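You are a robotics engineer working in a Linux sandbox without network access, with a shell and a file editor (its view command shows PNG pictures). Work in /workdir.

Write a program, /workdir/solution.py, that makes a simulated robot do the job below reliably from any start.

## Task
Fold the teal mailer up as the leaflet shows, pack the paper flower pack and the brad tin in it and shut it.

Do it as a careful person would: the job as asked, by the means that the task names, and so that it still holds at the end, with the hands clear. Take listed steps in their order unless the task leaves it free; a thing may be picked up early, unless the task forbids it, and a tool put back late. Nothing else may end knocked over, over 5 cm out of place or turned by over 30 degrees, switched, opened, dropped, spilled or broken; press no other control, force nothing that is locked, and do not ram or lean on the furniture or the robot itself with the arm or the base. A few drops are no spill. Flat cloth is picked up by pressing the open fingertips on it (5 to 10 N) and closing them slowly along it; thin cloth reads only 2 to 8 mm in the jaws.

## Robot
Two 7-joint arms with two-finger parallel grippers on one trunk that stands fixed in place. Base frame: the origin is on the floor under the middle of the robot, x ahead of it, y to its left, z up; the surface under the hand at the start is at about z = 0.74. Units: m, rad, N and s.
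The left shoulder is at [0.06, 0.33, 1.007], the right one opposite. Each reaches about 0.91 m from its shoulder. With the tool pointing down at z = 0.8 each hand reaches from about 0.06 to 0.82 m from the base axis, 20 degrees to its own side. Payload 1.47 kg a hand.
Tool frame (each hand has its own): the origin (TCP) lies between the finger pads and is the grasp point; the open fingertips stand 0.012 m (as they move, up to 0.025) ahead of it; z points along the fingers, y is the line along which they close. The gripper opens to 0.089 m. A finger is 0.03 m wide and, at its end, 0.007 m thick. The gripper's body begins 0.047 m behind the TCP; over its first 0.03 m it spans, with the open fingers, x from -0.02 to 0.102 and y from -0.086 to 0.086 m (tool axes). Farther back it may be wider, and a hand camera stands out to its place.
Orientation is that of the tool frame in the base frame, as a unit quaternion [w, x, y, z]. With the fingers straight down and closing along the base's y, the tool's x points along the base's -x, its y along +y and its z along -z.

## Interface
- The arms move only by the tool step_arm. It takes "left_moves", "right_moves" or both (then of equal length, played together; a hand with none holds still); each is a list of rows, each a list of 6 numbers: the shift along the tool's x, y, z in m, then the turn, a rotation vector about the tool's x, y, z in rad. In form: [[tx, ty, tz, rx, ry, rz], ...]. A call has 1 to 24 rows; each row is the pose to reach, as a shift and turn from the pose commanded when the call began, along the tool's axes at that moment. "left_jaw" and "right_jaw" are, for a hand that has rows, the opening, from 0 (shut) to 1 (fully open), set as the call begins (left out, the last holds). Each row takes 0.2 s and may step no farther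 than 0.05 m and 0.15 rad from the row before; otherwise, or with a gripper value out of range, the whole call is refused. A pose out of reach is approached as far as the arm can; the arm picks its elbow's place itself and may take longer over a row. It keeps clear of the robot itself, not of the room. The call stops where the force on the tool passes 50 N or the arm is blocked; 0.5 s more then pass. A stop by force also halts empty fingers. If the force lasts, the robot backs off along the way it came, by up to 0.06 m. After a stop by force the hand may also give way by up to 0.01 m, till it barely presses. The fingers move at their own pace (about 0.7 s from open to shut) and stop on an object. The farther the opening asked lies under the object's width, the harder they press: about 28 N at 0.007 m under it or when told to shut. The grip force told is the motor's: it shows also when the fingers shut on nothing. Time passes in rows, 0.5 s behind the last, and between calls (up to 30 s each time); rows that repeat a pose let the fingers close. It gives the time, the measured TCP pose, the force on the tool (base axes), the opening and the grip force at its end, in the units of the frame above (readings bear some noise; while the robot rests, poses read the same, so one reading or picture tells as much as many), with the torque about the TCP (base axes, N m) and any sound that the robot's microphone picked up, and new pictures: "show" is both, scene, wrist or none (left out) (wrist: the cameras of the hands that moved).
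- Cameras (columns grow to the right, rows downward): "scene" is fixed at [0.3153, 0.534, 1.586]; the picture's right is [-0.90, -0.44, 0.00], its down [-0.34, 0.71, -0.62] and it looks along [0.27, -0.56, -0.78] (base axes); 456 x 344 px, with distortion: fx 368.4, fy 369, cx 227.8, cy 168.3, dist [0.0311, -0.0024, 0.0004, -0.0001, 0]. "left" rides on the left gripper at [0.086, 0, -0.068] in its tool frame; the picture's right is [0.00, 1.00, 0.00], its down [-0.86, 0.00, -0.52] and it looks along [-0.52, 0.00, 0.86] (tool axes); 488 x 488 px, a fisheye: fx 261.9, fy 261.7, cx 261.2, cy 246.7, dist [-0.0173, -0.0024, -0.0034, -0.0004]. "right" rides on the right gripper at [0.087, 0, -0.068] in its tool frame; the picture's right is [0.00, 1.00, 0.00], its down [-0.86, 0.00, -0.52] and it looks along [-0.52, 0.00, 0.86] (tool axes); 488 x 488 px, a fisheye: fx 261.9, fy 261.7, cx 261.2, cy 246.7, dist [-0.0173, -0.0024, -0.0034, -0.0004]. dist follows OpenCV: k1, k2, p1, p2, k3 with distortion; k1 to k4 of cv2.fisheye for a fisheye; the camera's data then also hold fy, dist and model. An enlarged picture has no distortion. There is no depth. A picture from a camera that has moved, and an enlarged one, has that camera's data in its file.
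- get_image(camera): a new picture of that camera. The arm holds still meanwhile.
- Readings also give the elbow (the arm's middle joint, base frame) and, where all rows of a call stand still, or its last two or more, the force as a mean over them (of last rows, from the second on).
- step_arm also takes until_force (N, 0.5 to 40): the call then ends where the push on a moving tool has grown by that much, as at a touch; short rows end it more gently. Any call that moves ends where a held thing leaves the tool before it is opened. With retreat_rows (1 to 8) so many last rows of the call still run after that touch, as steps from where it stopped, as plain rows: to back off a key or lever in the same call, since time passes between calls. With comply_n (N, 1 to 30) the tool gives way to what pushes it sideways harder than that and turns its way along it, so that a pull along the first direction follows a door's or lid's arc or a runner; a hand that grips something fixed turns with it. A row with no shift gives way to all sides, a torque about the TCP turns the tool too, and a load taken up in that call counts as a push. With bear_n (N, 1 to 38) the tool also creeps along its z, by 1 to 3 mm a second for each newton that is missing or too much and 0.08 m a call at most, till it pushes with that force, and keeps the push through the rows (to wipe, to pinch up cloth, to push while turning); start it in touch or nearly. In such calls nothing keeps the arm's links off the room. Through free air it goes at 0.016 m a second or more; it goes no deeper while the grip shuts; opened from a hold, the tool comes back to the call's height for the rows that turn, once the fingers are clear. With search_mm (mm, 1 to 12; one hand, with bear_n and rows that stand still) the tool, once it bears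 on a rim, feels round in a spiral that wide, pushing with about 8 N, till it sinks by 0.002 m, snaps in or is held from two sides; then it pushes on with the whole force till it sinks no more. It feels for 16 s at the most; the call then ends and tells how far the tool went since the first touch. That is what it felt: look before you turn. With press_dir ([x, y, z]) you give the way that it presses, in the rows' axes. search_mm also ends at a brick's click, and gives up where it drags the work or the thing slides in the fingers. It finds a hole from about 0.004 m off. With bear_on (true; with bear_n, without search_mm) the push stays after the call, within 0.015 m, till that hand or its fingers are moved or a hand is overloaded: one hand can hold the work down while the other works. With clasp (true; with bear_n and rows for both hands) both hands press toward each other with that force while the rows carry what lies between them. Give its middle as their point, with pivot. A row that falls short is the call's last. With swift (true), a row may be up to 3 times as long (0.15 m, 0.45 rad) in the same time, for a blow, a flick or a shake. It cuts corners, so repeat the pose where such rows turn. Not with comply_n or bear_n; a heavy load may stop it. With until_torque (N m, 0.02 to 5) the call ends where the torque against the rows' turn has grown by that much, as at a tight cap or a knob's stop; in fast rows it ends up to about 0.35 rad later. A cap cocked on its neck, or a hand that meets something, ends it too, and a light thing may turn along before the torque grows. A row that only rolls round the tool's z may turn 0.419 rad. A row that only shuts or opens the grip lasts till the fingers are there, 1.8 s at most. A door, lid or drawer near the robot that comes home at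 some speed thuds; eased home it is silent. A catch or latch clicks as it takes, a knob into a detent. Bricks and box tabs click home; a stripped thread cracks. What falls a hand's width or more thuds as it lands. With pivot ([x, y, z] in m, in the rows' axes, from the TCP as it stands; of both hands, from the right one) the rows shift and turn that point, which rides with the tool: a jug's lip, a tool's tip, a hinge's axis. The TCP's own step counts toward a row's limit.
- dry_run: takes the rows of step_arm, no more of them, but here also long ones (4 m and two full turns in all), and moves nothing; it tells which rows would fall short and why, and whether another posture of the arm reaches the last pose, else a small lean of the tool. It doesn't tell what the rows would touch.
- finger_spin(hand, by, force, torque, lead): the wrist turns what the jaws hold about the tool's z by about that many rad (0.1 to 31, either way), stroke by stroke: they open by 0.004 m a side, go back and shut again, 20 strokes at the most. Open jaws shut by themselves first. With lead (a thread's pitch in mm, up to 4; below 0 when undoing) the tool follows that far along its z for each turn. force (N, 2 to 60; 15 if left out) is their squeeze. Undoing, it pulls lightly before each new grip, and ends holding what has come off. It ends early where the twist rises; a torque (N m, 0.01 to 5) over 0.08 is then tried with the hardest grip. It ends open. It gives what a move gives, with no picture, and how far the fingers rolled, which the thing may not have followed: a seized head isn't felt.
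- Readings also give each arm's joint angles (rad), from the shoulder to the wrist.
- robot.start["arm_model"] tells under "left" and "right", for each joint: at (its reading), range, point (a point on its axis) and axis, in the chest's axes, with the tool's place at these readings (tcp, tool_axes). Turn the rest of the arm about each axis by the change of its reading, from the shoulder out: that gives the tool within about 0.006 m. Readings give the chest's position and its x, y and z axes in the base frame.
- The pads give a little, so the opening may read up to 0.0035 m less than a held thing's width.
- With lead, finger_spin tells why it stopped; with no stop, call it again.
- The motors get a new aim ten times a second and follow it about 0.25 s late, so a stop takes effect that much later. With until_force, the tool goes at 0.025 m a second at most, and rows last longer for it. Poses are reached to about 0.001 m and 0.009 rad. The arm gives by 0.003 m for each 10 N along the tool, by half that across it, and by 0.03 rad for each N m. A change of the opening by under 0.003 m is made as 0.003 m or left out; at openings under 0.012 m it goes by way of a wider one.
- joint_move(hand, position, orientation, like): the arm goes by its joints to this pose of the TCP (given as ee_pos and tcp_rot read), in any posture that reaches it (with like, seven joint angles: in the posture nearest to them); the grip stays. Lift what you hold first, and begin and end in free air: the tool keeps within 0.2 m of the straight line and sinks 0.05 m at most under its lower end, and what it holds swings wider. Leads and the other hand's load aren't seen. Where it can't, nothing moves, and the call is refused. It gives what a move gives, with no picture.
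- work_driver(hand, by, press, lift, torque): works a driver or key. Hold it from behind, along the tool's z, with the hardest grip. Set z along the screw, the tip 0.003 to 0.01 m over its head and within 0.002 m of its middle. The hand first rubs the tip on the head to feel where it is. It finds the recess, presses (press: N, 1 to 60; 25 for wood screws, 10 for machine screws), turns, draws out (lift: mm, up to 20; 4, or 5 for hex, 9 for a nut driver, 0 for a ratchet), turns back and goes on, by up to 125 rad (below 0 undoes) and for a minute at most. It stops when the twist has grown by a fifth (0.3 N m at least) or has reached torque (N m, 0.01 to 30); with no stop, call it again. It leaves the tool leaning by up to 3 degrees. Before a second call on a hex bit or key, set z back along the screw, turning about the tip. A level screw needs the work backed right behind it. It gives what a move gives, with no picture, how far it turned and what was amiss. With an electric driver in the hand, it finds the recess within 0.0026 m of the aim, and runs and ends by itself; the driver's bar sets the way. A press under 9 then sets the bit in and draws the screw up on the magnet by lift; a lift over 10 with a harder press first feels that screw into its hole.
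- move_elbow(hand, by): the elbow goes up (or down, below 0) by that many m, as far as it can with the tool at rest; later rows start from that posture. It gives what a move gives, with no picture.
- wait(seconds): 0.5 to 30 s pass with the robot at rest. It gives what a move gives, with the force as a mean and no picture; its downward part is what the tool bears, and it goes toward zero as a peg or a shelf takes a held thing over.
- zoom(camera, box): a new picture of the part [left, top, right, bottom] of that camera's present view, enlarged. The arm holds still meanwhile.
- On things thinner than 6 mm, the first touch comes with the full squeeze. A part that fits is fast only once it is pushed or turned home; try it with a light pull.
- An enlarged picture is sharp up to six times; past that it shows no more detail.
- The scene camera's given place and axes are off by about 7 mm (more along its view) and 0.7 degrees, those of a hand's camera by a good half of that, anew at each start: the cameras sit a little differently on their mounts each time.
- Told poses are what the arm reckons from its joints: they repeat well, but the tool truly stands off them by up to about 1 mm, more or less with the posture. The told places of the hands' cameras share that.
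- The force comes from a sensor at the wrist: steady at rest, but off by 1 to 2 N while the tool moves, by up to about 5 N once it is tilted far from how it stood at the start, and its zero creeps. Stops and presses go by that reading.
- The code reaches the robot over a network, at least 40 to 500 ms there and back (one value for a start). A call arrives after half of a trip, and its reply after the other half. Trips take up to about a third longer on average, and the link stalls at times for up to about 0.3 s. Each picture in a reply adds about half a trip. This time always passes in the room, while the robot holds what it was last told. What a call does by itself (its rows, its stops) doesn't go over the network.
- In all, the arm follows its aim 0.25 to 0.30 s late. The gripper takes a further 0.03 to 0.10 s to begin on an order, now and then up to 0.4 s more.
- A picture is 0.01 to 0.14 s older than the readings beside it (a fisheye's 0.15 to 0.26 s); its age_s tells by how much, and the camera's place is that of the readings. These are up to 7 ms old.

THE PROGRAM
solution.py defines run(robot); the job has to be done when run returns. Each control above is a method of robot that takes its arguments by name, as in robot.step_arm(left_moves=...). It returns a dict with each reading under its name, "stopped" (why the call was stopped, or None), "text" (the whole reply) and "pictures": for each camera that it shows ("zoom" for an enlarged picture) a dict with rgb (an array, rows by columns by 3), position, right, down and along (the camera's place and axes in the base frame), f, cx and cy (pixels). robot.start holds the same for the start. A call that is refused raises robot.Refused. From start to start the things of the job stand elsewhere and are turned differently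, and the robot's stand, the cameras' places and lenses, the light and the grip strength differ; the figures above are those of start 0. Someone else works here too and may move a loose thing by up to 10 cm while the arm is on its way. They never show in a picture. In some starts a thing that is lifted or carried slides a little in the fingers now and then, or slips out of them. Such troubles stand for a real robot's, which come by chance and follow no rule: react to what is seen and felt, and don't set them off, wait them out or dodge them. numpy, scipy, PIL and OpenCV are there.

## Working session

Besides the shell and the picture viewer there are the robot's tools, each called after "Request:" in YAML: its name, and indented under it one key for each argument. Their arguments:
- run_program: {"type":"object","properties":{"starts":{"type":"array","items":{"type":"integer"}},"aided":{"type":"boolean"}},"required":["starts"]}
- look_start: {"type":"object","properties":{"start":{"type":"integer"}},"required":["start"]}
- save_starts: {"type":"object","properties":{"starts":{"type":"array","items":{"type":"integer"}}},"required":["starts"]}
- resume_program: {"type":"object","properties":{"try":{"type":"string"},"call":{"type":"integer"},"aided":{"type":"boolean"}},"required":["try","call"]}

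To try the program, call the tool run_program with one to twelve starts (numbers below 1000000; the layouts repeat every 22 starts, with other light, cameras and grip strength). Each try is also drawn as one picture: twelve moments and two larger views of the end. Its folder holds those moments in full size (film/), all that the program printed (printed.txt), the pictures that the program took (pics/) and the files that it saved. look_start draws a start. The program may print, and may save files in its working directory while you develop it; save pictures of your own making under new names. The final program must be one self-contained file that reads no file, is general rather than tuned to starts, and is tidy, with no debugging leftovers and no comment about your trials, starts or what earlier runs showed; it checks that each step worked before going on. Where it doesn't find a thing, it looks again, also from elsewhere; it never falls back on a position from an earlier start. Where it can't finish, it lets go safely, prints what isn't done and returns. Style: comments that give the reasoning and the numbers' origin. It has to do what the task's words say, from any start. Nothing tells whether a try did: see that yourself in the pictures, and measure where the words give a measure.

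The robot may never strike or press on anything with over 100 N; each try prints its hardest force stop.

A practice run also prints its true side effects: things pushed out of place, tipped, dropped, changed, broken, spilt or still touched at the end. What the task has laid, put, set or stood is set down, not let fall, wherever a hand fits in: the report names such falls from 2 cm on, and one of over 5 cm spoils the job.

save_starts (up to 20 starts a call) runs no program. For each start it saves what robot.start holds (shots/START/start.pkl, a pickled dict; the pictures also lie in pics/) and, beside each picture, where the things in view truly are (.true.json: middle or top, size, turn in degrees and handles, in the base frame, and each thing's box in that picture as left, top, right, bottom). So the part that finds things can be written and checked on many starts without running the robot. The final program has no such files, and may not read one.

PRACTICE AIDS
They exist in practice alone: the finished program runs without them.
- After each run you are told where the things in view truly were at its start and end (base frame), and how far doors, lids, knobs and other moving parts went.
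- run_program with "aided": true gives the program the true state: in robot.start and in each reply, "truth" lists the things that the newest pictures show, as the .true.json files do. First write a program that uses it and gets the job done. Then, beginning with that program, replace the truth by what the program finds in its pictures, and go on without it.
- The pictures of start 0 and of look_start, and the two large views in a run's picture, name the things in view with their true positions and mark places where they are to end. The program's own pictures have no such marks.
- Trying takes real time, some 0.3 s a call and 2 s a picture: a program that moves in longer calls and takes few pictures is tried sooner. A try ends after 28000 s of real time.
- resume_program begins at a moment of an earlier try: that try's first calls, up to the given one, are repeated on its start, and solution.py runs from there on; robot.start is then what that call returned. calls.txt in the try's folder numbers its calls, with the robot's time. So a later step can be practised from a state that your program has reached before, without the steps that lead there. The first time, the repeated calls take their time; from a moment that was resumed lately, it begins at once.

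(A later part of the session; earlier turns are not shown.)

```bash
cd /workdir; cat w/s1_core.py
```

```text
"""Fold the teal mailer, pack the paper flower pack and the brad tin in it and shut it.

The job follows the leaflet: front and back wall up, ears in, side walls up and over till
their tabs click, things in, wings and flap in, lid down.  Folded card springs back to about
0.55 of the angle that it was bent by, so every crease is either bent well past its place or
held there by one hand till the other has locked it.

Every step starts from a look with both wrist cameras, to which a hinged model of the mailer
is fitted, and ends with another look that tells whether the step has to be done again.

Lengths are in mm, angles in degrees, forces in N; a pose is a 4 x 4 matrix.
"""
import re

import cv2
import numpy as np
from scipy.spatial.transform import Rotation

HANDS = ("left", "right")
SIDE = {"left": 1, "right": -1}
OTHER = {"left": "right", "right": "left"}


class Miss(Exception):
    """A move or a check went wrong; the step may be begun again."""


class Failure(Exception):
    """A step can't be done."""


# ---------------------------------------------------------------------------------------------
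# Geometry
# ---------------------------------------------------------------------------------------------

X, Y, Z = np.eye(3)


def sin(degrees):
    return np.sin(np.radians(degrees))


def cos(degrees):
    return np.cos(np.radians(degrees))


def vec(*values):
    return np.array(values, float)


def unit(vectors):
    return vectors / np.linalg.norm(vectors, axis=-1, keepdims=True)


def wrap(degrees, period=360):
    return (degrees + period / 2) % period - period / 2


def rigid(axes, origin):
    pose = np.eye(4)
    pose[:3, :3], pose[:3, 3] = axes, origin
    return pose


def shift(x=0.0, y=0.0, z=0.0):
    return rigid(np.eye(3), (x, y, z))


def turn(axis, degrees, about=(0, 0, 0)):
    """The turn about a unit axis through a point."""
    axes = cv2.Rodrigues(np.radians(degrees) * np.asarray(axis, float))[0]
    return rigid(axes, about - axes @ about)


def apply(pose, points):
    return np.asarray(points) @ pose[:3, :3].T + pose[:3, 3]


def difference(start, end):
    """Shift and rotation vector (rad) from one pose to another, along the first one's axes."""
    step = np.linalg.inv(start) @ end
    return step[:3, 3], Rotation.from_matrix(step[:3, :3]).as_rotvec()


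def moved(pose, offset, rotvec):
    """The inverse of difference."""
    return pose @ rigid(cv2.Rodrigues(np.asarray(rotvec, float))[0], offset)


def sweep(first, last, most):
    """Evenly spaced values from first to last, no more than `most` apart."""
    return np.linspace(first, last, int(np.ceil(abs(last - first) / most)) + 1)


# ---------------------------------------------------------------------------------------------
# Arms
# ---------------------------------------------------------------------------------------------

SHOULDER = {hand: vec(60, SIDE[hand] * 330) for hand in HANDS}
WIDE_OPEN = 88.8        # the gap that fully open jaws read
ROW_SHIFT = 45          # a row may take 50 mm ...
ROW_TURN = 0.13         # ... and 0.15 rad
ROWS_PER_CALL = 24

# A joint move swings the tool about, so it is made only here, well beside and above the mailer.
PARKING = {hand: vec(430, SIDE[hand] * 280, 1030) for hand in HANDS}
CROSSING = 910          # the height at which a hand clears all but the upright lid
HOP = 0.5               # rad; a joint move this short needs no detour

# Joint angles at the parking place from which the rows of each kind of work stay inside the
# joint ranges, found with the arm model.  The arms are mirror images, so one set serves both.
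POSTURES = {
    "side": [-0.26, -0.19, -0.12, 2.27, 0.85, 1.55, -2.18],
    "down": [0.29, -0.36, -0.13, 2.22, -0.05, 1.28, -1.72],
    "far": [0.17, -0.36, -0.03, 2.22, -0.01, 1.28, 0.2],
    "fork": [0.66, -0.98, -0.48, 2.83, -1.04, 0.64, -0.67],
    "swing": [1.02, -1.03, -1.24, 2.5, 0.25, 0.96, -2.01],
    "vise": [-0.06, -0.15, -0.12, 2.07, -2.66, -0.96, -2.05],
    "roll": [-0.21, 0.02, -0.12, 2.01, -2.43, -1.19, -0.55],
    "wing": [-0.88, -0.41, 0.63, 2.2, 0.64, 1.49, -2.0],
    "flap": [-0.3, -0.1, -0.14, 2.26, 0.94, 1.67, 0.89],
}


def above(pose):
    return shift(z=max(0, CROSSING - pose[2, 3])) @ pose


class Arms:
    """Moves the tools along paths of poses in the base frame."""

    def __init__(self, robot):
        self.robot = robot
        self.reading = robot.start
        self.aim = {hand: self.tcp(hand) for hand in HANDS}
        self.holding = set()        # the hands that have a checked grip on something
        self.heard = ""

    def tcp(self, hand):
        w, x, y, z = self.reading[hand + "_tcp_rot"]
        return rigid(Rotation.from_quat([x, y, z, w]).as_matrix(),
                     1000 * np.array(self.reading[hand + "_ee_pos"]))

    def gap(self, hand):
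        return 1000 * self.reading[hand + "_finger_gap"]

    def resync(self, hand, always=False):
        """Rows count from the pose last commanded, which the robot changes after stops and
        presses.  Where the tool bears no load, the measured pose is that pose, give or take
        the 1 mm and 0.009 rad to which poses are reached."""
        offset, rotvec = difference(self.aim[hand], self.tcp(hand))
        if always or np.linalg.norm(offset) > 2 or np.linalg.norm(rotvec) > 0.018:
            self.aim[hand] = self.tcp(hand)

    def move(self, paths, step=ROW_SHIFT, jaws=None, dwell=0, **options):
        """Run the hands through their paths in lockstep, at most `step` per row, and rest for
        `dwell` rows.  `jaws` are gaps.  Raises Miss where a call stops or falls short."""
        rows = self._rows(paths, step, dwell)
        for hand, gap in (jaws or {}).items():
            options[hand + "_jaw"] = float(min(1.0, gap / WIDE_OPEN))
            self.holding.discard(hand)
        first = 0
        while first < len(next(iter(rows.values()))):
            for hand, poses in rows.items():
                part = poses[first:first + ROWS_PER_CALL]
                steps = [difference(self.aim[hand], pose) for pose in part]
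                options[hand + "_moves"] = [np.r_[s / 1000, r].tolist() for s, r in steps]
                self.aim[hand] = part[-1]
            try:
                self._call(self.robot.step_arm, list(rows), **options)
                first += ROWS_PER_CALL
            except Miss as miss:
                # The robot also stops when card that only lay between the pads snaps away.
                snap = re.search(r"row (\d+) \((\w+) hand\): the held thing left", str(miss))
                if not snap or snap[2] in self.holding:
                    raise
                first += max(1, int(snap[1]) - 1)

    def _rows(self, paths, step, dwell):
        rows = {hand: [self.aim[hand]] for hand in paths}
        for index in range(max(len(path) for path in paths.values())):
            legs = {hand: difference(rows[hand][-1], path[min(index, len(path) - 1)])
                    for hand, path in paths.items()}
            count = max(max(np.linalg.norm(s) / step, np.linalg.norm(r) / ROW_TURN, 1)
                        for s, r in legs.values())
            count = int(np.ceil(count - 1e-6))
            for hand, (s, r) in legs.items():
                start = rows[hand][-1]
                rows[hand] += [moved(start, s * k / count, r * k / count)
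                               for k in range(1, count + 1)]
        return {hand: poses[1:] + poses[-1:] * dwell for hand, poses in rows.items()}

    def _call(self, control, hands, **arguments):
        try:
            self.reading = control(**arguments)
            lines = self.reading["text"].splitlines()
            self.heard += " ".join(line for line in lines if line.startswith("heard"))
            trouble = self.reading["stopped"] or " ".join(
                line for line in lines if "out of reach" in line)
        except self.robot.Refused as refusal:
            trouble = f"refused: {refusal}"
        if trouble:
            for hand in hands:
                self.resync(hand, always=True)
            raise Miss(trouble)

    def touch(self, hand, pose):
        """Creep toward a pose till the tool meets something."""
        try:
            self.move({hand: [pose]}, step=2, until_force=3)
        except Miss:
            if self.reading["stopped"]:
                return
            raise
        raise Miss(f"the {hand} hand touched nothing")

    def set_jaws(self, jaws, dwell=3):
        self.move({hand: [self.aim[hand]] for hand in jaws}, jaws=jaws, dwell=dwell)

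    def park(self, hands):
        """Lift free hands clear of the work and take them aside."""
        for hand in hands:
            self.resync(hand)
        if not self._reaches({hand: [above(self.aim[hand]),
                                     rigid(self.aim[hand][:3, :3], PARKING[hand])]
                              for hand in hands}):
            for hand in hands:
                self._rise(hand)

    def _reaches(self, paths):
        """Whether the hands get through their paths without running into a joint's limit."""
        try:
            self.move(paths)
        except Miss:
            if self.reading["stopped"]:
                raise
            return False
        return True

    def _rise(self, hand):
        """Once a hand is up, joint moves take it on from any posture.  If the wrist's last joint,
        which rolls the tool, is at its limit before that, it is eased back."""
        model = self.robot.start["arm_model"][hand]
        sense = np.sign(np.dot(model["axis"][6], model["tool_axes"][2]))
        for roll in (0, 0.3, 0.3, 0.3):
            roll *= -sense * np.sign(self.reading[hand + "_joint angles"][6])
            eased = moved(self.aim[hand], 0 * Z, roll * Z)
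            if self._reaches({hand: [eased, above(eased)]}):
                return
        raise Failure(f"the {hand} arm can't rise from the work")

    def travel(self, goals, posture, jaws):
        """Bring free hands to their goals by way of the parking place and a posture."""
        self.park(goals)
        for hand in goals:
            self._change_posture(hand, np.array(POSTURES[posture]))
        self.move({hand: [above(goal), goal] for hand, goal in goals.items()},
                  jaws=dict.fromkeys(goals, jaws), dwell=1)
        for hand in goals:
            self.resync(hand)

    def _change_posture(self, hand, goal):
        """A long joint move may take any detour, so this one goes straight, in short hops.
        Only where the straight way would dip the tool is the way left to the robot."""
        start = np.array(self.reading[hand + "_joint angles"])
        shares = sweep(0, 1, HOP / max(HOP, np.abs(goal - start)[:6].max()))[1:]
        way = start + shares[:, None] * (goal - start)
        if min(self._tool_at(hand, angles)[2, 3] for angles in way) < CROSSING + 15:
            way = [goal]
        for angles in way:
            pose = self._tool_at(hand, angles)
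            x, y, z, w = Rotation.from_matrix(pose[:3, :3]).as_quat().tolist()
            self.aim[hand] = pose
            self._call(self.robot.joint_move, [hand], hand=hand, like=angles.tolist(),
                       position=(pose[:3, 3] / 1000).tolist(), orientation=[w, x, y, z])
        self.resync(hand)

    def _tool_at(self, hand, angles):
        model = self.robot.start["arm_model"][hand]
        pose = rigid(np.transpose(self.reading["chest axes"]),
                     1000 * np.array(self.reading["chest position"]))
        for angle, at, axis, point in zip(angles, model["at"], model["axis"], model["point"]):
            pose = pose @ turn(unit(vec(*axis)), np.degrees(angle - at), 1000 * vec(*point))
        return pose @ rigid(np.transpose(model["tool_axes"]), 1000 * vec(*model["tcp"]))
```

```bash
cd /workdir; cat w/s2_mailer.py w/s3_vision.py
```

```text
# ---------------------------------------------------------------------------------------------
# The mailer
#
# Its frame stands on the table under the middle of its floor: u (x) points toward the lid and
# v (y) to the left.  The outline is measured from enlarged pictures of the flat blank.
# A "shape" is a dict of the frame's place (x, y, z, yaw), the pitch of the floor about the back
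# hinge and the angle by which each panel is folded up from its parent.
# ---------------------------------------------------------------------------------------------

CARD = 2.8                  # thickness; the hinges lie halfway through it
FLOOR_U, FLOOR_V = 53.5, 88.3
WALL = 61                   # height of the walls, from hinge to hinge or edge
WALL_V = 85                 # half the length of the front and back wall
EAR_V = 135                 # outer edge of the flat ears
STRIP_U = 55                # half the width of the strips that make the side walls
TOP = 6.7                   # between outer and inner side wall
LID, LID_V = 104, 77
LID_U = FLOOR_U + WALL      # hinge of the flat lid
FLAP_U = LID_U + LID


class Panel:
    """A rigid piece of card.  `outline` is where it lies in the flat blank, and begins with the
    two ends of its hinge; `folds` numbers the sides that are hinges rather than cut edges."""

    def __init__(self, name, parent, outline, folds):
        self.name, self.parent = name, parent
        corners = np.c_[np.array(outline, float), np.full(len(outline), CARD / 2)]
        sense = np.sign(np.cross(corners, np.roll(corners, -1, 0))[:, 2].sum())
        self.pivot = corners[0]
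        self.axis = sense * unit(corners[1] - corners[0])
        points, tangents, cut, border = [], [], [], []
        for side, (a, b) in enumerate(zip(corners, np.roll(corners, -1, 0))):
            count = int(np.ceil(np.linalg.norm(b - a) / 6))
            points += [a + (b - a) * (k + 0.5) / count for k in range(count)]
            border += [a + (b - a) * k / count for k in range(0, count, 4)]
            tangents += [sense * unit(b - a)] * count
            cut += [side not in folds] * count
        self.points, self.tangents = np.array(points), np.array(tangents)
        self.cut, self.border = np.array(cut), np.array(border)
        self.corner = corners[:, :2].min(0) - 2
        self.raster = np.zeros(np.int32(np.ptp(corners[:, :2], axis=0)[::-1] + 5), np.uint8)
        cv2.fillPoly(self.raster, [np.int32(np.round(corners[:, :2] - self.corner))], 1)

    def covers(self, points):
        """Which of these points of the flat blank's plane lie on the panel."""
        cells = np.clip(np.round(points[:, :2] - self.corner), 0, vec(*self.raster.shape)[::-1] - 1)
        return self.raster[cells[:, 1].astype(int), cells[:, 0].astype(int)] > 0


def build_panels():
    def both_sides(half):
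        """An outline from its left half, which begins at the hinge."""
        return [(half[0][0], -half[0][1])] + half + [(u, -v) for u, v in half[:0:-1]]

    front_edge = -FLOOR_U - WALL
    notch = [(front_edge + 11 * sin(a), 11 * cos(a)) for a in (0, 35, 70)]
    flap_corner = [(249.5 + 25 * sin(a), 48 + 25 * cos(a)) for a in (0, 22, 45, 68, 90)]
    panels = [
        Panel("floor", None, both_sides([(FLOOR_U, FLOOR_V), (-FLOOR_U, FLOOR_V)]), range(4)),
        Panel("front wall", "floor",
              both_sides([(-FLOOR_U, WALL_V), (front_edge, WALL_V)] + notch), (0, 1, 9)),
        Panel("back wall", "floor", both_sides([(FLOOR_U, WALL_V), (LID_U, WALL_V)]), range(4)),
        Panel("lid", "back wall", both_sides([(LID_U, LID_V), (FLAP_U, LID_V)]), range(4)),
        Panel("flap", "lid", both_sides([(FLAP_U, 73)] + flap_corner), (0,)),
    ]
    ear = [(57, WALL_V), (112, WALL_V), (110, 111), (96, EAR_V), (61, EAR_V), (57, EAR_V - 4)]
    wing = [(LID_U + along, LID_V + out) for along, out in
            ((97, 0), (2, 0), (3, 7), (7, 15), (13, 24), (21, 33), (33, 43), (47, 53), (79, 53))]
    outer, inner = FLOOR_V + WALL, FLOOR_V + WALL + TOP

    def band(v0, u0, v1, u1):
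        return [(-u0, v0), (u0, v0), (u1, v1), (-u1, v1)]

    for hand in HANDS:
        for name, parent, outline, folds in (
                ("front ear", "front wall", [(-u, v) for u, v in ear], (0,)),
                ("back ear", "back wall", ear, (0,)),
                ("wing", "lid", wing, (0,)),
                ("outer wall", "floor", band(FLOOR_V, STRIP_U, outer, STRIP_U), (0, 2)),
                ("wall top", f"{hand} outer wall", band(outer, STRIP_U, inner, STRIP_U), (0, 2)),
                ("inner wall", f"{hand} wall top", band(inner, 51, 216, 48), (0,))):
            panels.append(Panel(f"{hand} {name}", parent,
                                [(u, SIDE[hand] * v) for u, v in outline], folds))
    return panels


PANELS = build_panels()
PLACE = ("x", "y", "yaw")
JOINTS = ("pitch",) + tuple(panel.name for panel in PANELS[1:])


def flat_shape(x, y, z, yaw):
    return {"x": x, "y": y, "z": z, "yaw": yaw, **dict.fromkeys(JOINTS, 0.0)}


def frame_of(shape):
    return shift(shape["x"], shape["y"], shape["z"]) @ turn(Z, shape["yaw"])


def panel_poses(shape):
    """For each panel, what takes it from the flat blank to the base frame."""
    poses = {"floor": frame_of(shape) @ turn(Y, shape["pitch"], (FLOOR_U, 0, CARD / 2))}
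    for panel in PANELS[1:]:
        poses[panel.name] = poses[panel.parent] @ turn(panel.axis, shape[panel.name], panel.pivot)
    return poses


def distance_to_blank(shape, points):
    """How far points (x, y) are from the flat blank's outline; zero on the blank."""
    local = apply(np.linalg.inv(frame_of(shape)), np.c_[points, np.zeros(len(points))])[:, :2]
    outline = np.vstack([panel.points[:, :2] for panel in PANELS])
    distance = np.linalg.norm(local[:, None] - outline, axis=2).min(1)
    return np.where(np.any([panel.covers(local) for panel in PANELS], 0), 0, distance)


# ---------------------------------------------------------------------------------------------
# Vision
# ---------------------------------------------------------------------------------------------

TEAL = 0.15                 # (G - R) / (G + R): over 0.3 on the card, under 0.05 on all near it
OWN_HAND_ROW = 390          # below this row a wrist camera sees only its own hand


class View:
    """A wrist camera's picture.  `mount` (shift, rotation vector) corrects its told pose."""

    def __init__(self, hand, picture, mount):
        self.hand = hand
        self.told = rigid(np.c_[picture["right"], picture["down"], picture["along"]],
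                          1000 * np.array(picture["position"]))
        self.focal = vec(picture["f"], picture["fy"])
        self.centre = vec(picture["cx"], picture["cy"])
        self.dist = np.array(picture["dist"])
        self.rgb = np.float32(picture["rgb"])
        smooth = cv2.GaussianBlur(self.rgb, (0, 0), 0.7)
        self.green = smooth[..., 1] - smooth[..., 0]
        self.teal = self.green / (smooth[..., 1] + smooth[..., 0] + 20)
        self.remount(mount)

    def remount(self, mount):
        self.pose = moved(self.told, mount[:3], np.radians(mount[3:]))
        self.eye = self.pose[:3, 3]

    def project(self, points):
        """OpenCV's fisheye model."""
        local = (points - self.eye) @ self.pose[:3, :3]
        radius = np.hypot(local[..., 0], local[..., 1]) + 1e-9
        angle = np.minimum(np.arctan2(radius, local[..., 2]), 1.5)
        bent = angle * np.polyval(np.r_[self.dist[::-1], 1], angle ** 2)
        return local[..., :2] * (bent / radius)[..., None] * self.focal + self.centre

    def shows(self, pixels):
        """Inside the picture and the lens's circle (1.05 rad), and above the hand."""
        return ((pixels > 3).all(-1) & (pixels[..., 0] < self.rgb.shape[1] - 4)
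                & (pixels[..., 1] < OWN_HAND_ROW)
                & (np.linalg.norm((pixels - self.centre) / self.focal, axis=-1) < 1.05))

    @staticmethod
    def sample(image, pixels):
        pixels = np.float32(pixels)
        return cv2.remap(image, pixels[..., 0], pixels[..., 1], cv2.INTER_LINEAR)

    def plan(self, image, xs, ys, z):
        """An image laid onto a level grid (rows are x, columns y), and which cells it shows."""
        grid = np.stack(np.meshgrid(xs, ys, [z], indexing="ij"), -1)[:, :, 0]
        pixels = self.project(grid)
        return self.sample(image, pixels), self.shows(pixels)


def find_blank(views, z):
    """The flat blank's rough place, by matching its outline to a plan of what is teal."""
    cell, half = 4, 72
    xs, ys = np.arange(0, 1100, cell), np.arange(-700, 700, cell)
    evidence = np.zeros((len(xs), len(ys)), np.float32)
    for view in views:
        teal, shown = view.plan(view.teal, xs, ys, z)
        evidence += np.where(teal > TEAL, 1, -1) * shown / np.float32(len(views))
    best = (-1, None)
    for yaw in range(-180, 180, 4):
        blank = np.zeros((2 * half + 1, 2 * half + 1), np.uint8)
        for panel in PANELS:
            corners = apply(turn(Z, yaw), panel.border)[:, 1::-1] / cell + half
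            cv2.fillPoly(blank, [np.int32(np.round(corners))], 1)
        scores = cv2.matchTemplate(evidence, np.float32(blank), cv2.TM_CCORR) / blank.sum()
        row, column = np.unravel_index(scores.argmax(), scores.shape)
        if scores[row, column] > best[0]:
            best = (scores[row, column], flat_shape(xs[row + half], ys[column + half], z, yaw))
    return best[1] if best[0] > 0.4 else None


def find_table_edge(views, shape):
    """The x of the table's near edge, which runs along y: the strongest line in front of the
    blank's middle.  The median along the line disregards what overhangs it."""
    xs, ys = np.arange(270, shape["x"], 1.0), np.arange(-260, 260, 4.0)
    steps = []
    for view in views:
        rgb, shown = view.plan(view.rgb, xs, ys, shape["z"])
        change = np.linalg.norm(np.log(rgb[6:] + 10) - np.log(rgb[:-6] + 10), axis=2)
        steps.append(change * (shown[6:] & shown[:-6]))
    strength = cv2.GaussianBlur(np.median(np.mean(steps, 0), axis=1), (1, 7), 0).ravel()
    return xs[strength.argmax() + 3] if strength.max() > 0.05 else None


def cover(view, shape):
    """Which pixels, at half size, the mailer would cover."""
    mask = np.zeros((view.teal.shape[0] // 2, view.teal.shape[1] // 2), np.uint8)
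    poses = panel_poses(shape)
    borders = [apply(poses[panel.name], panel.border) for panel in PANELS]
    pixels = np.int32(view.project(np.vstack(borders)) * 8 - 4)
    for polygon in np.split(pixels, np.cumsum([len(border) for border in borders])[:-1]):
        cv2.fillPoly(mask, [polygon], 1, shift=4)
    return mask > 0


def rough_fit(views, shape, joints):
    """Try the place and each of these joints over its range, one at a time, for the shape that
    covers most teal and least else.  What the outline doesn't show stays as expected."""
    evidence = []
    for view in views:
        teal = cv2.resize(view.teal, None, fx=0.5, fy=0.5, interpolation=cv2.INTER_AREA)
        pixels = 2.0 * np.indices(teal.shape)[::-1].transpose(1, 2, 0)
        evidence.append(np.where(teal > TEAL, 1, -1) * view.shows(pixels))
    expected = shape

    def varied(name, value):
        """Where the floor tips up, the back wall and lid stay as they are."""
        tipped = (value - shape["pitch"]) * (name == "pitch")
        return {**shape, "back wall": shape["back wall"] + tipped, name: value}

    def score(trial):
        surprise = sum(abs(trial[name] - expected[name]) for name in joints)
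        return sum(e[cover(view, trial)].sum() for view, e in zip(views, evidence)) - surprise

    for reach, spacing in ((120, 12), (36, 6), (12, 3), (4, 2)):
        for name in PLACE + tuple(joints):
            offsets = np.arange(-reach, reach + 1, spacing) * (0.4 if name == "yaw" else 1)
            shape = max((varied(name, value) for value in shape[name] + offsets
                         if name in PLACE or -15 <= value <= 150), key=score)
    return shape


def outline_points(shape):
    poses = panel_poses(shape)
    return np.vstack([apply(poses[panel.name], panel.points) for panel in PANELS])


def depth_of_card(poses, eye, points):
    """Along the rays through these points: the nearest card, as a share of the way there."""
    nearest = np.full(len(points), np.inf)
    for panel in PANELS:
        back = np.linalg.inv(poses[panel.name])
        start, rays = apply(back, eye), (points - eye) @ back[:3, :3].T
        share = (CARD / 2 - start[2]) / np.where(np.abs(rays[:, 2]) < 1e-6, 1e-6, rays[:, 2])
        hit = (share > 0) & panel.covers(start + share[:, None] * rays)
        nearest = np.where(hit, np.minimum(nearest, share), nearest)
    return nearest


def match_edges(view, shape, reach):
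    """Look for the model's edges within `reach` pixels.  Against the room an edge is a step from
    teal to not teal; against more card a cut edge shows as a brown line.  Returns the outline
    points that were found, their normals in the picture and their places along these normals,
    and how many points ought to show."""
    poses = panel_poses(shape)
    points = outline_points(shape)
    tangents = np.vstack([panel.tangents @ poses[panel.name][:3, :3].T for panel in PANELS])
    faces = np.vstack([np.tile(poses[panel.name][:3, 2], (len(panel.cut), 1)) for panel in PANELS])
    cut = np.concatenate([panel.cut for panel in PANELS])
    outward = np.cross(tangents, faces)
    rays = unit(points - view.eye)
    across = unit(np.cross(tangents, rays))
    across *= np.where((across * outward).sum(1) < 0, -1, 1)[:, None]

    pixels = view.project(points)
    along = unit(view.project(points + tangents) - pixels)
    normals = along[:, ::-1] * (1, -1)
    scale = ((view.project(points + across) - pixels) * normals).sum(1)
    normals *= np.sign(scale)[:, None]
    # The teal face nearest the camera ends off the card's middle plane, and folds bulge out.
    near_face = -np.sign((faces * rays).sum(1)) * (faces * across).sum(1)
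    step_offset = np.abs(scale) * CARD / 2 * np.where(cut, near_face, np.abs(near_face))

    clear = (view.shows(pixels) & (np.abs((tangents * rays).sum(1)) < 0.9)
             & (depth_of_card(poses, view.eye, points + outward) > 0.98))
    free = np.all([np.isinf(depth_of_card(poses, view.eye, points + k * across))
                   for k in (2.5, 5)], 0)
    backed_by_card = np.isfinite(depth_of_card(poses, view.eye, points - 4 * across))
    step = clear & free & backed_by_card
    line = clear & ~free & backed_by_card & cut & ((outward * rays).sum(1) < -0.45)

    offsets = np.arange(-reach - 3, reach + 3.1, 0.5)
    probes = pixels[:, None] + offsets[:, None] * normals[:, None]
    green, teal = view.sample(view.green, probes), view.sample(view.teal, probes) > TEAL

    def at(profile, pixel):
        first = int(2 * pixel) + 6
        return profile[:, first:first + 4 * reach + 1]

    drop = (at(green, -1) - at(green, 1)) * (at(teal, -2.5) & ~at(teal, 2.5))
    dip = np.minimum(at(green, -2.5), at(green, 2.5)) - at(green, 0)
    dip *= at(teal, -3) & at(teal, 3)
    response = np.where(step[:, None], drop, dip * (dip > 0.6 * at(green, 0)))
    best = (response * np.exp(-(at(offsets[None], 0) / reach) ** 2)).argmax(1)
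    index = np.arange(len(points))
    window = np.abs(np.arange(response.shape[1]) - best[:, None]) <= 3
    peak = (response * window).max(1)
    weights = np.maximum(response - peak[:, None] / 2, 0) * window
    found = (step | line) & (peak > 8)
    where = (weights * at(offsets[None], 0)).sum(1) / (weights.sum(1) + 1e-9)
    places = (pixels * normals).sum(1) + where - step * step_offset
    return index[found], normals[found], places[found], step


def fine_fit(views, shape, joints, mounts=None):
    """Gauss-Newton fit of the place and these joints to the edges in the pictures; with `mounts`
    also of the cameras' mounts, which are changed in place.  Returns the shape and the share of
    its outline that the pictures bear out."""
    names = PLACE + tuple(joints)
    hands = sorted(mounts or ())
    # How far each unknown may be off; a mount is off most along the camera's view.
    spread = np.r_[[10.0] * len(names), [3, 3, 7, 0.4, 0.4, 0.4] * len(hands)]
    prior = np.r_[[shape[name] for name in names], np.zeros(6 * len(hands))]
    values = np.concatenate([prior[:len(names)]] + [mounts[hand] for hand in hands])

    def adopt(values):
        for k, hand in enumerate(hands):
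            mounts[hand] = values[len(names) + 6 * k:][:6]
        for view in views if hands else ():
            view.remount(mounts[view.hand])
        return {**shape, **dict(zip(names, values))}

    def misfit(values, matches):
        points = outline_points(adopt(values))
        return np.concatenate([(view.project(points[index]) * normals).sum(1) - places
                               for view, (index, normals, places, _) in zip(views, matches)])

    for reach in (10, 8, 6, 4, 3, 3):
        matches = [match_edges(view, adopt(values), reach) for view in views]
        errors = misfit(values, matches)
        slopes = np.array([(misfit(values + 0.01 * nudge, matches) - errors) / 0.01
                           for nudge in np.eye(len(values))]).T
        change = np.zeros(len(values))
        for tolerance in (0.5 * reach, 0.3 * reach, 0.2 * reach):
            weights = 1 / (1 + ((errors + slopes @ change) / tolerance) ** 2) ** 2
            change = -np.linalg.solve(slopes.T * weights @ slopes + np.diag(spread ** -2),
                                      slopes.T * weights @ errors + (values - prior) / spread ** 2)
        values = values + change
    on_outline = np.concatenate([step[index] for index, _, _, step in matches])
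    confirmed = (on_outline & (np.abs(misfit(values, matches)) < 1.5)).sum()
    return adopt(values), confirmed / max(1, sum(match[3].sum() for match in matches))


def best_fit(views, guesses, joints):
    """Fit from each guess, as it is and after a search.  Of fits that are about as good, the one
    from the earlier guess is taken."""
    fits = [fine_fit(views, start, joints)
            for guess in guesses for start in (guess, rough_fit(views, guess, joints))]
    return fits[np.argmax([match - 0.004 * rank for rank, (_, match) in enumerate(fits)])]


class Thing:
    """One of the things to pack.  `tint` tells from colours, divided by the table's, how much
    they are its own (0 to 1); `label` is the share of its top's width that has another colour;
    `slot` is where along the mailer it is to lie."""

    HEIGHT = 18
    DRAWING, PATCH = 111, 161       # cells of 1 mm across a drawing and the patch it is sought in

    def __init__(self, name, length, width, tint, label, slot):
        self.name, self.length, self.width = name, length, width
        self.tint, self.label, self.slot = tint, label, slot
        self.oblong = length > width
        self.place = None           # x, y and the heading of its length

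    def find(self, views, z, edge, least=0.55):
        """Its place, by matching a drawing of it to plans at half its height.  A clear view
        correlates by 0.85 or more, and whatever else is on the table by under 0.5."""
        xs, ys, level = np.arange(edge, 830.0), np.arange(-600, 600.0), z + self.HEIGHT / 2
        best = (least, None)
        for view in views:
            for evidence, enough, label, doubt in self.clues(*view.plan(view.rgb, xs, ys, level)):
                for patch, centre in self.patches(evidence, enough):
                    spot = vec(xs[0], ys[0]) + centre
                    for heading in range(-90, 90, 2) if self.oblong else (0,):
                        drawing = self.drawing(view.eye - (*spot, level), heading, label)
                        scores = cv2.matchTemplate(patch, drawing, cv2.TM_CCOEFF_NORMED)
                        _, score, _, cell = cv2.minMaxLoc(scores)
                        if score - doubt > best[0]:
                            place = spot + cell[::-1] - (self.PATCH - self.DRAWING) / 2
                            best = (score - doubt, vec(*place, heading))
        return best[1]

    def clues(self, rgb, shown):
        """Its own colour, also where glare leaves just a trace of it; and whatever isn't teal,
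        which sets it off inside the mailer but holds for the other thing too."""
        rgb = cv2.GaussianBlur(rgb, (0, 0), 1)
        warm = shown & (rgb[..., 0] > 0.9 * rgb[..., 1]) & (rgb[..., 0] > 30)
        if warm.any():
            tint = self.tint(*(rgb / np.median(rgb[warm], axis=0) + 0.08).transpose(2, 0, 1))
            yield tint * shown, 0.6, self.label, 0
            yield tint * shown, 0.2, self.label, 0.05
            yield 1.0 * warm, 1, 0, 0.25

    def patches(self, evidence, enough):
        """Each blot of about its size by itself, with the row and column of its middle.  Grain
        makes faint blots too, but none with a core of full colour."""
        faint = np.clip(evidence / enough, 0, 1)
        disc = cv2.getStructuringElement(cv2.MORPH_ELLIPSE, (17, 17))
        count, blots, boxes, centres = cv2.connectedComponentsWithStats(np.uint8(faint > 0.4))
        for blot in range(1, count):
            if (0.6 * self.width < boxes[blot, 2:4].max() < 1.7 * self.length
                    and (evidence[blots == blot] > 0.6).sum() > 60):
                alone = np.float32(faint * cv2.dilate(np.uint8(blots == blot), disc))
                patch = cv2.getRectSubPix(alone, (self.PATCH,) * 2, tuple(centres[blot]))
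                yield cv2.morphologyEx(patch, cv2.MORPH_CLOSE, disc), centres[blot][::-1]

    def drawing(self, eye, heading, label):
        """How it shows in the plan, seen from `eye` (counted from its middle)."""
        if self.oblong:
            rim = vec((1, 1, 0), (1, -1, 0), (-1, -1, 0), (-1, 1, 0))
        else:
            rim = vec(*[(cos(angle), sin(angle), 0) for angle in range(0, 360, 15)])
        rim = apply(turn(Z, heading), rim * (self.length / 2, self.width / 2, 0))
        top, bottom = rim + self.HEIGHT / 2 * Z, rim - self.HEIGHT / 2 * Z
        image = np.zeros((self.DRAWING,) * 2, np.float32)
        layers = [(np.vstack([top, bottom]), 1), (top * (label, label, 1), 0)]
        for points, value in layers[:2 if label else 1]:
            seen = eye + (points - eye) * (eye[2] / (eye[2] - points[:, 2:]))
            cells = np.int32(16 * (seen[:, 1::-1] + self.DRAWING // 2))
            cv2.fillConvexPoly(image, cv2.convexHull(cells), value, shift=4)
        return cv2.GaussianBlur(image, (0, 0), 1)


def pink(red, green, blue):
    return np.minimum((red + blue) / (2 * green) - 1.03, red / green - 0.96) / 0.1


def gold(red, green, blue):
    return (np.minimum(red, green) / blue - 1.1) / 0.3
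```

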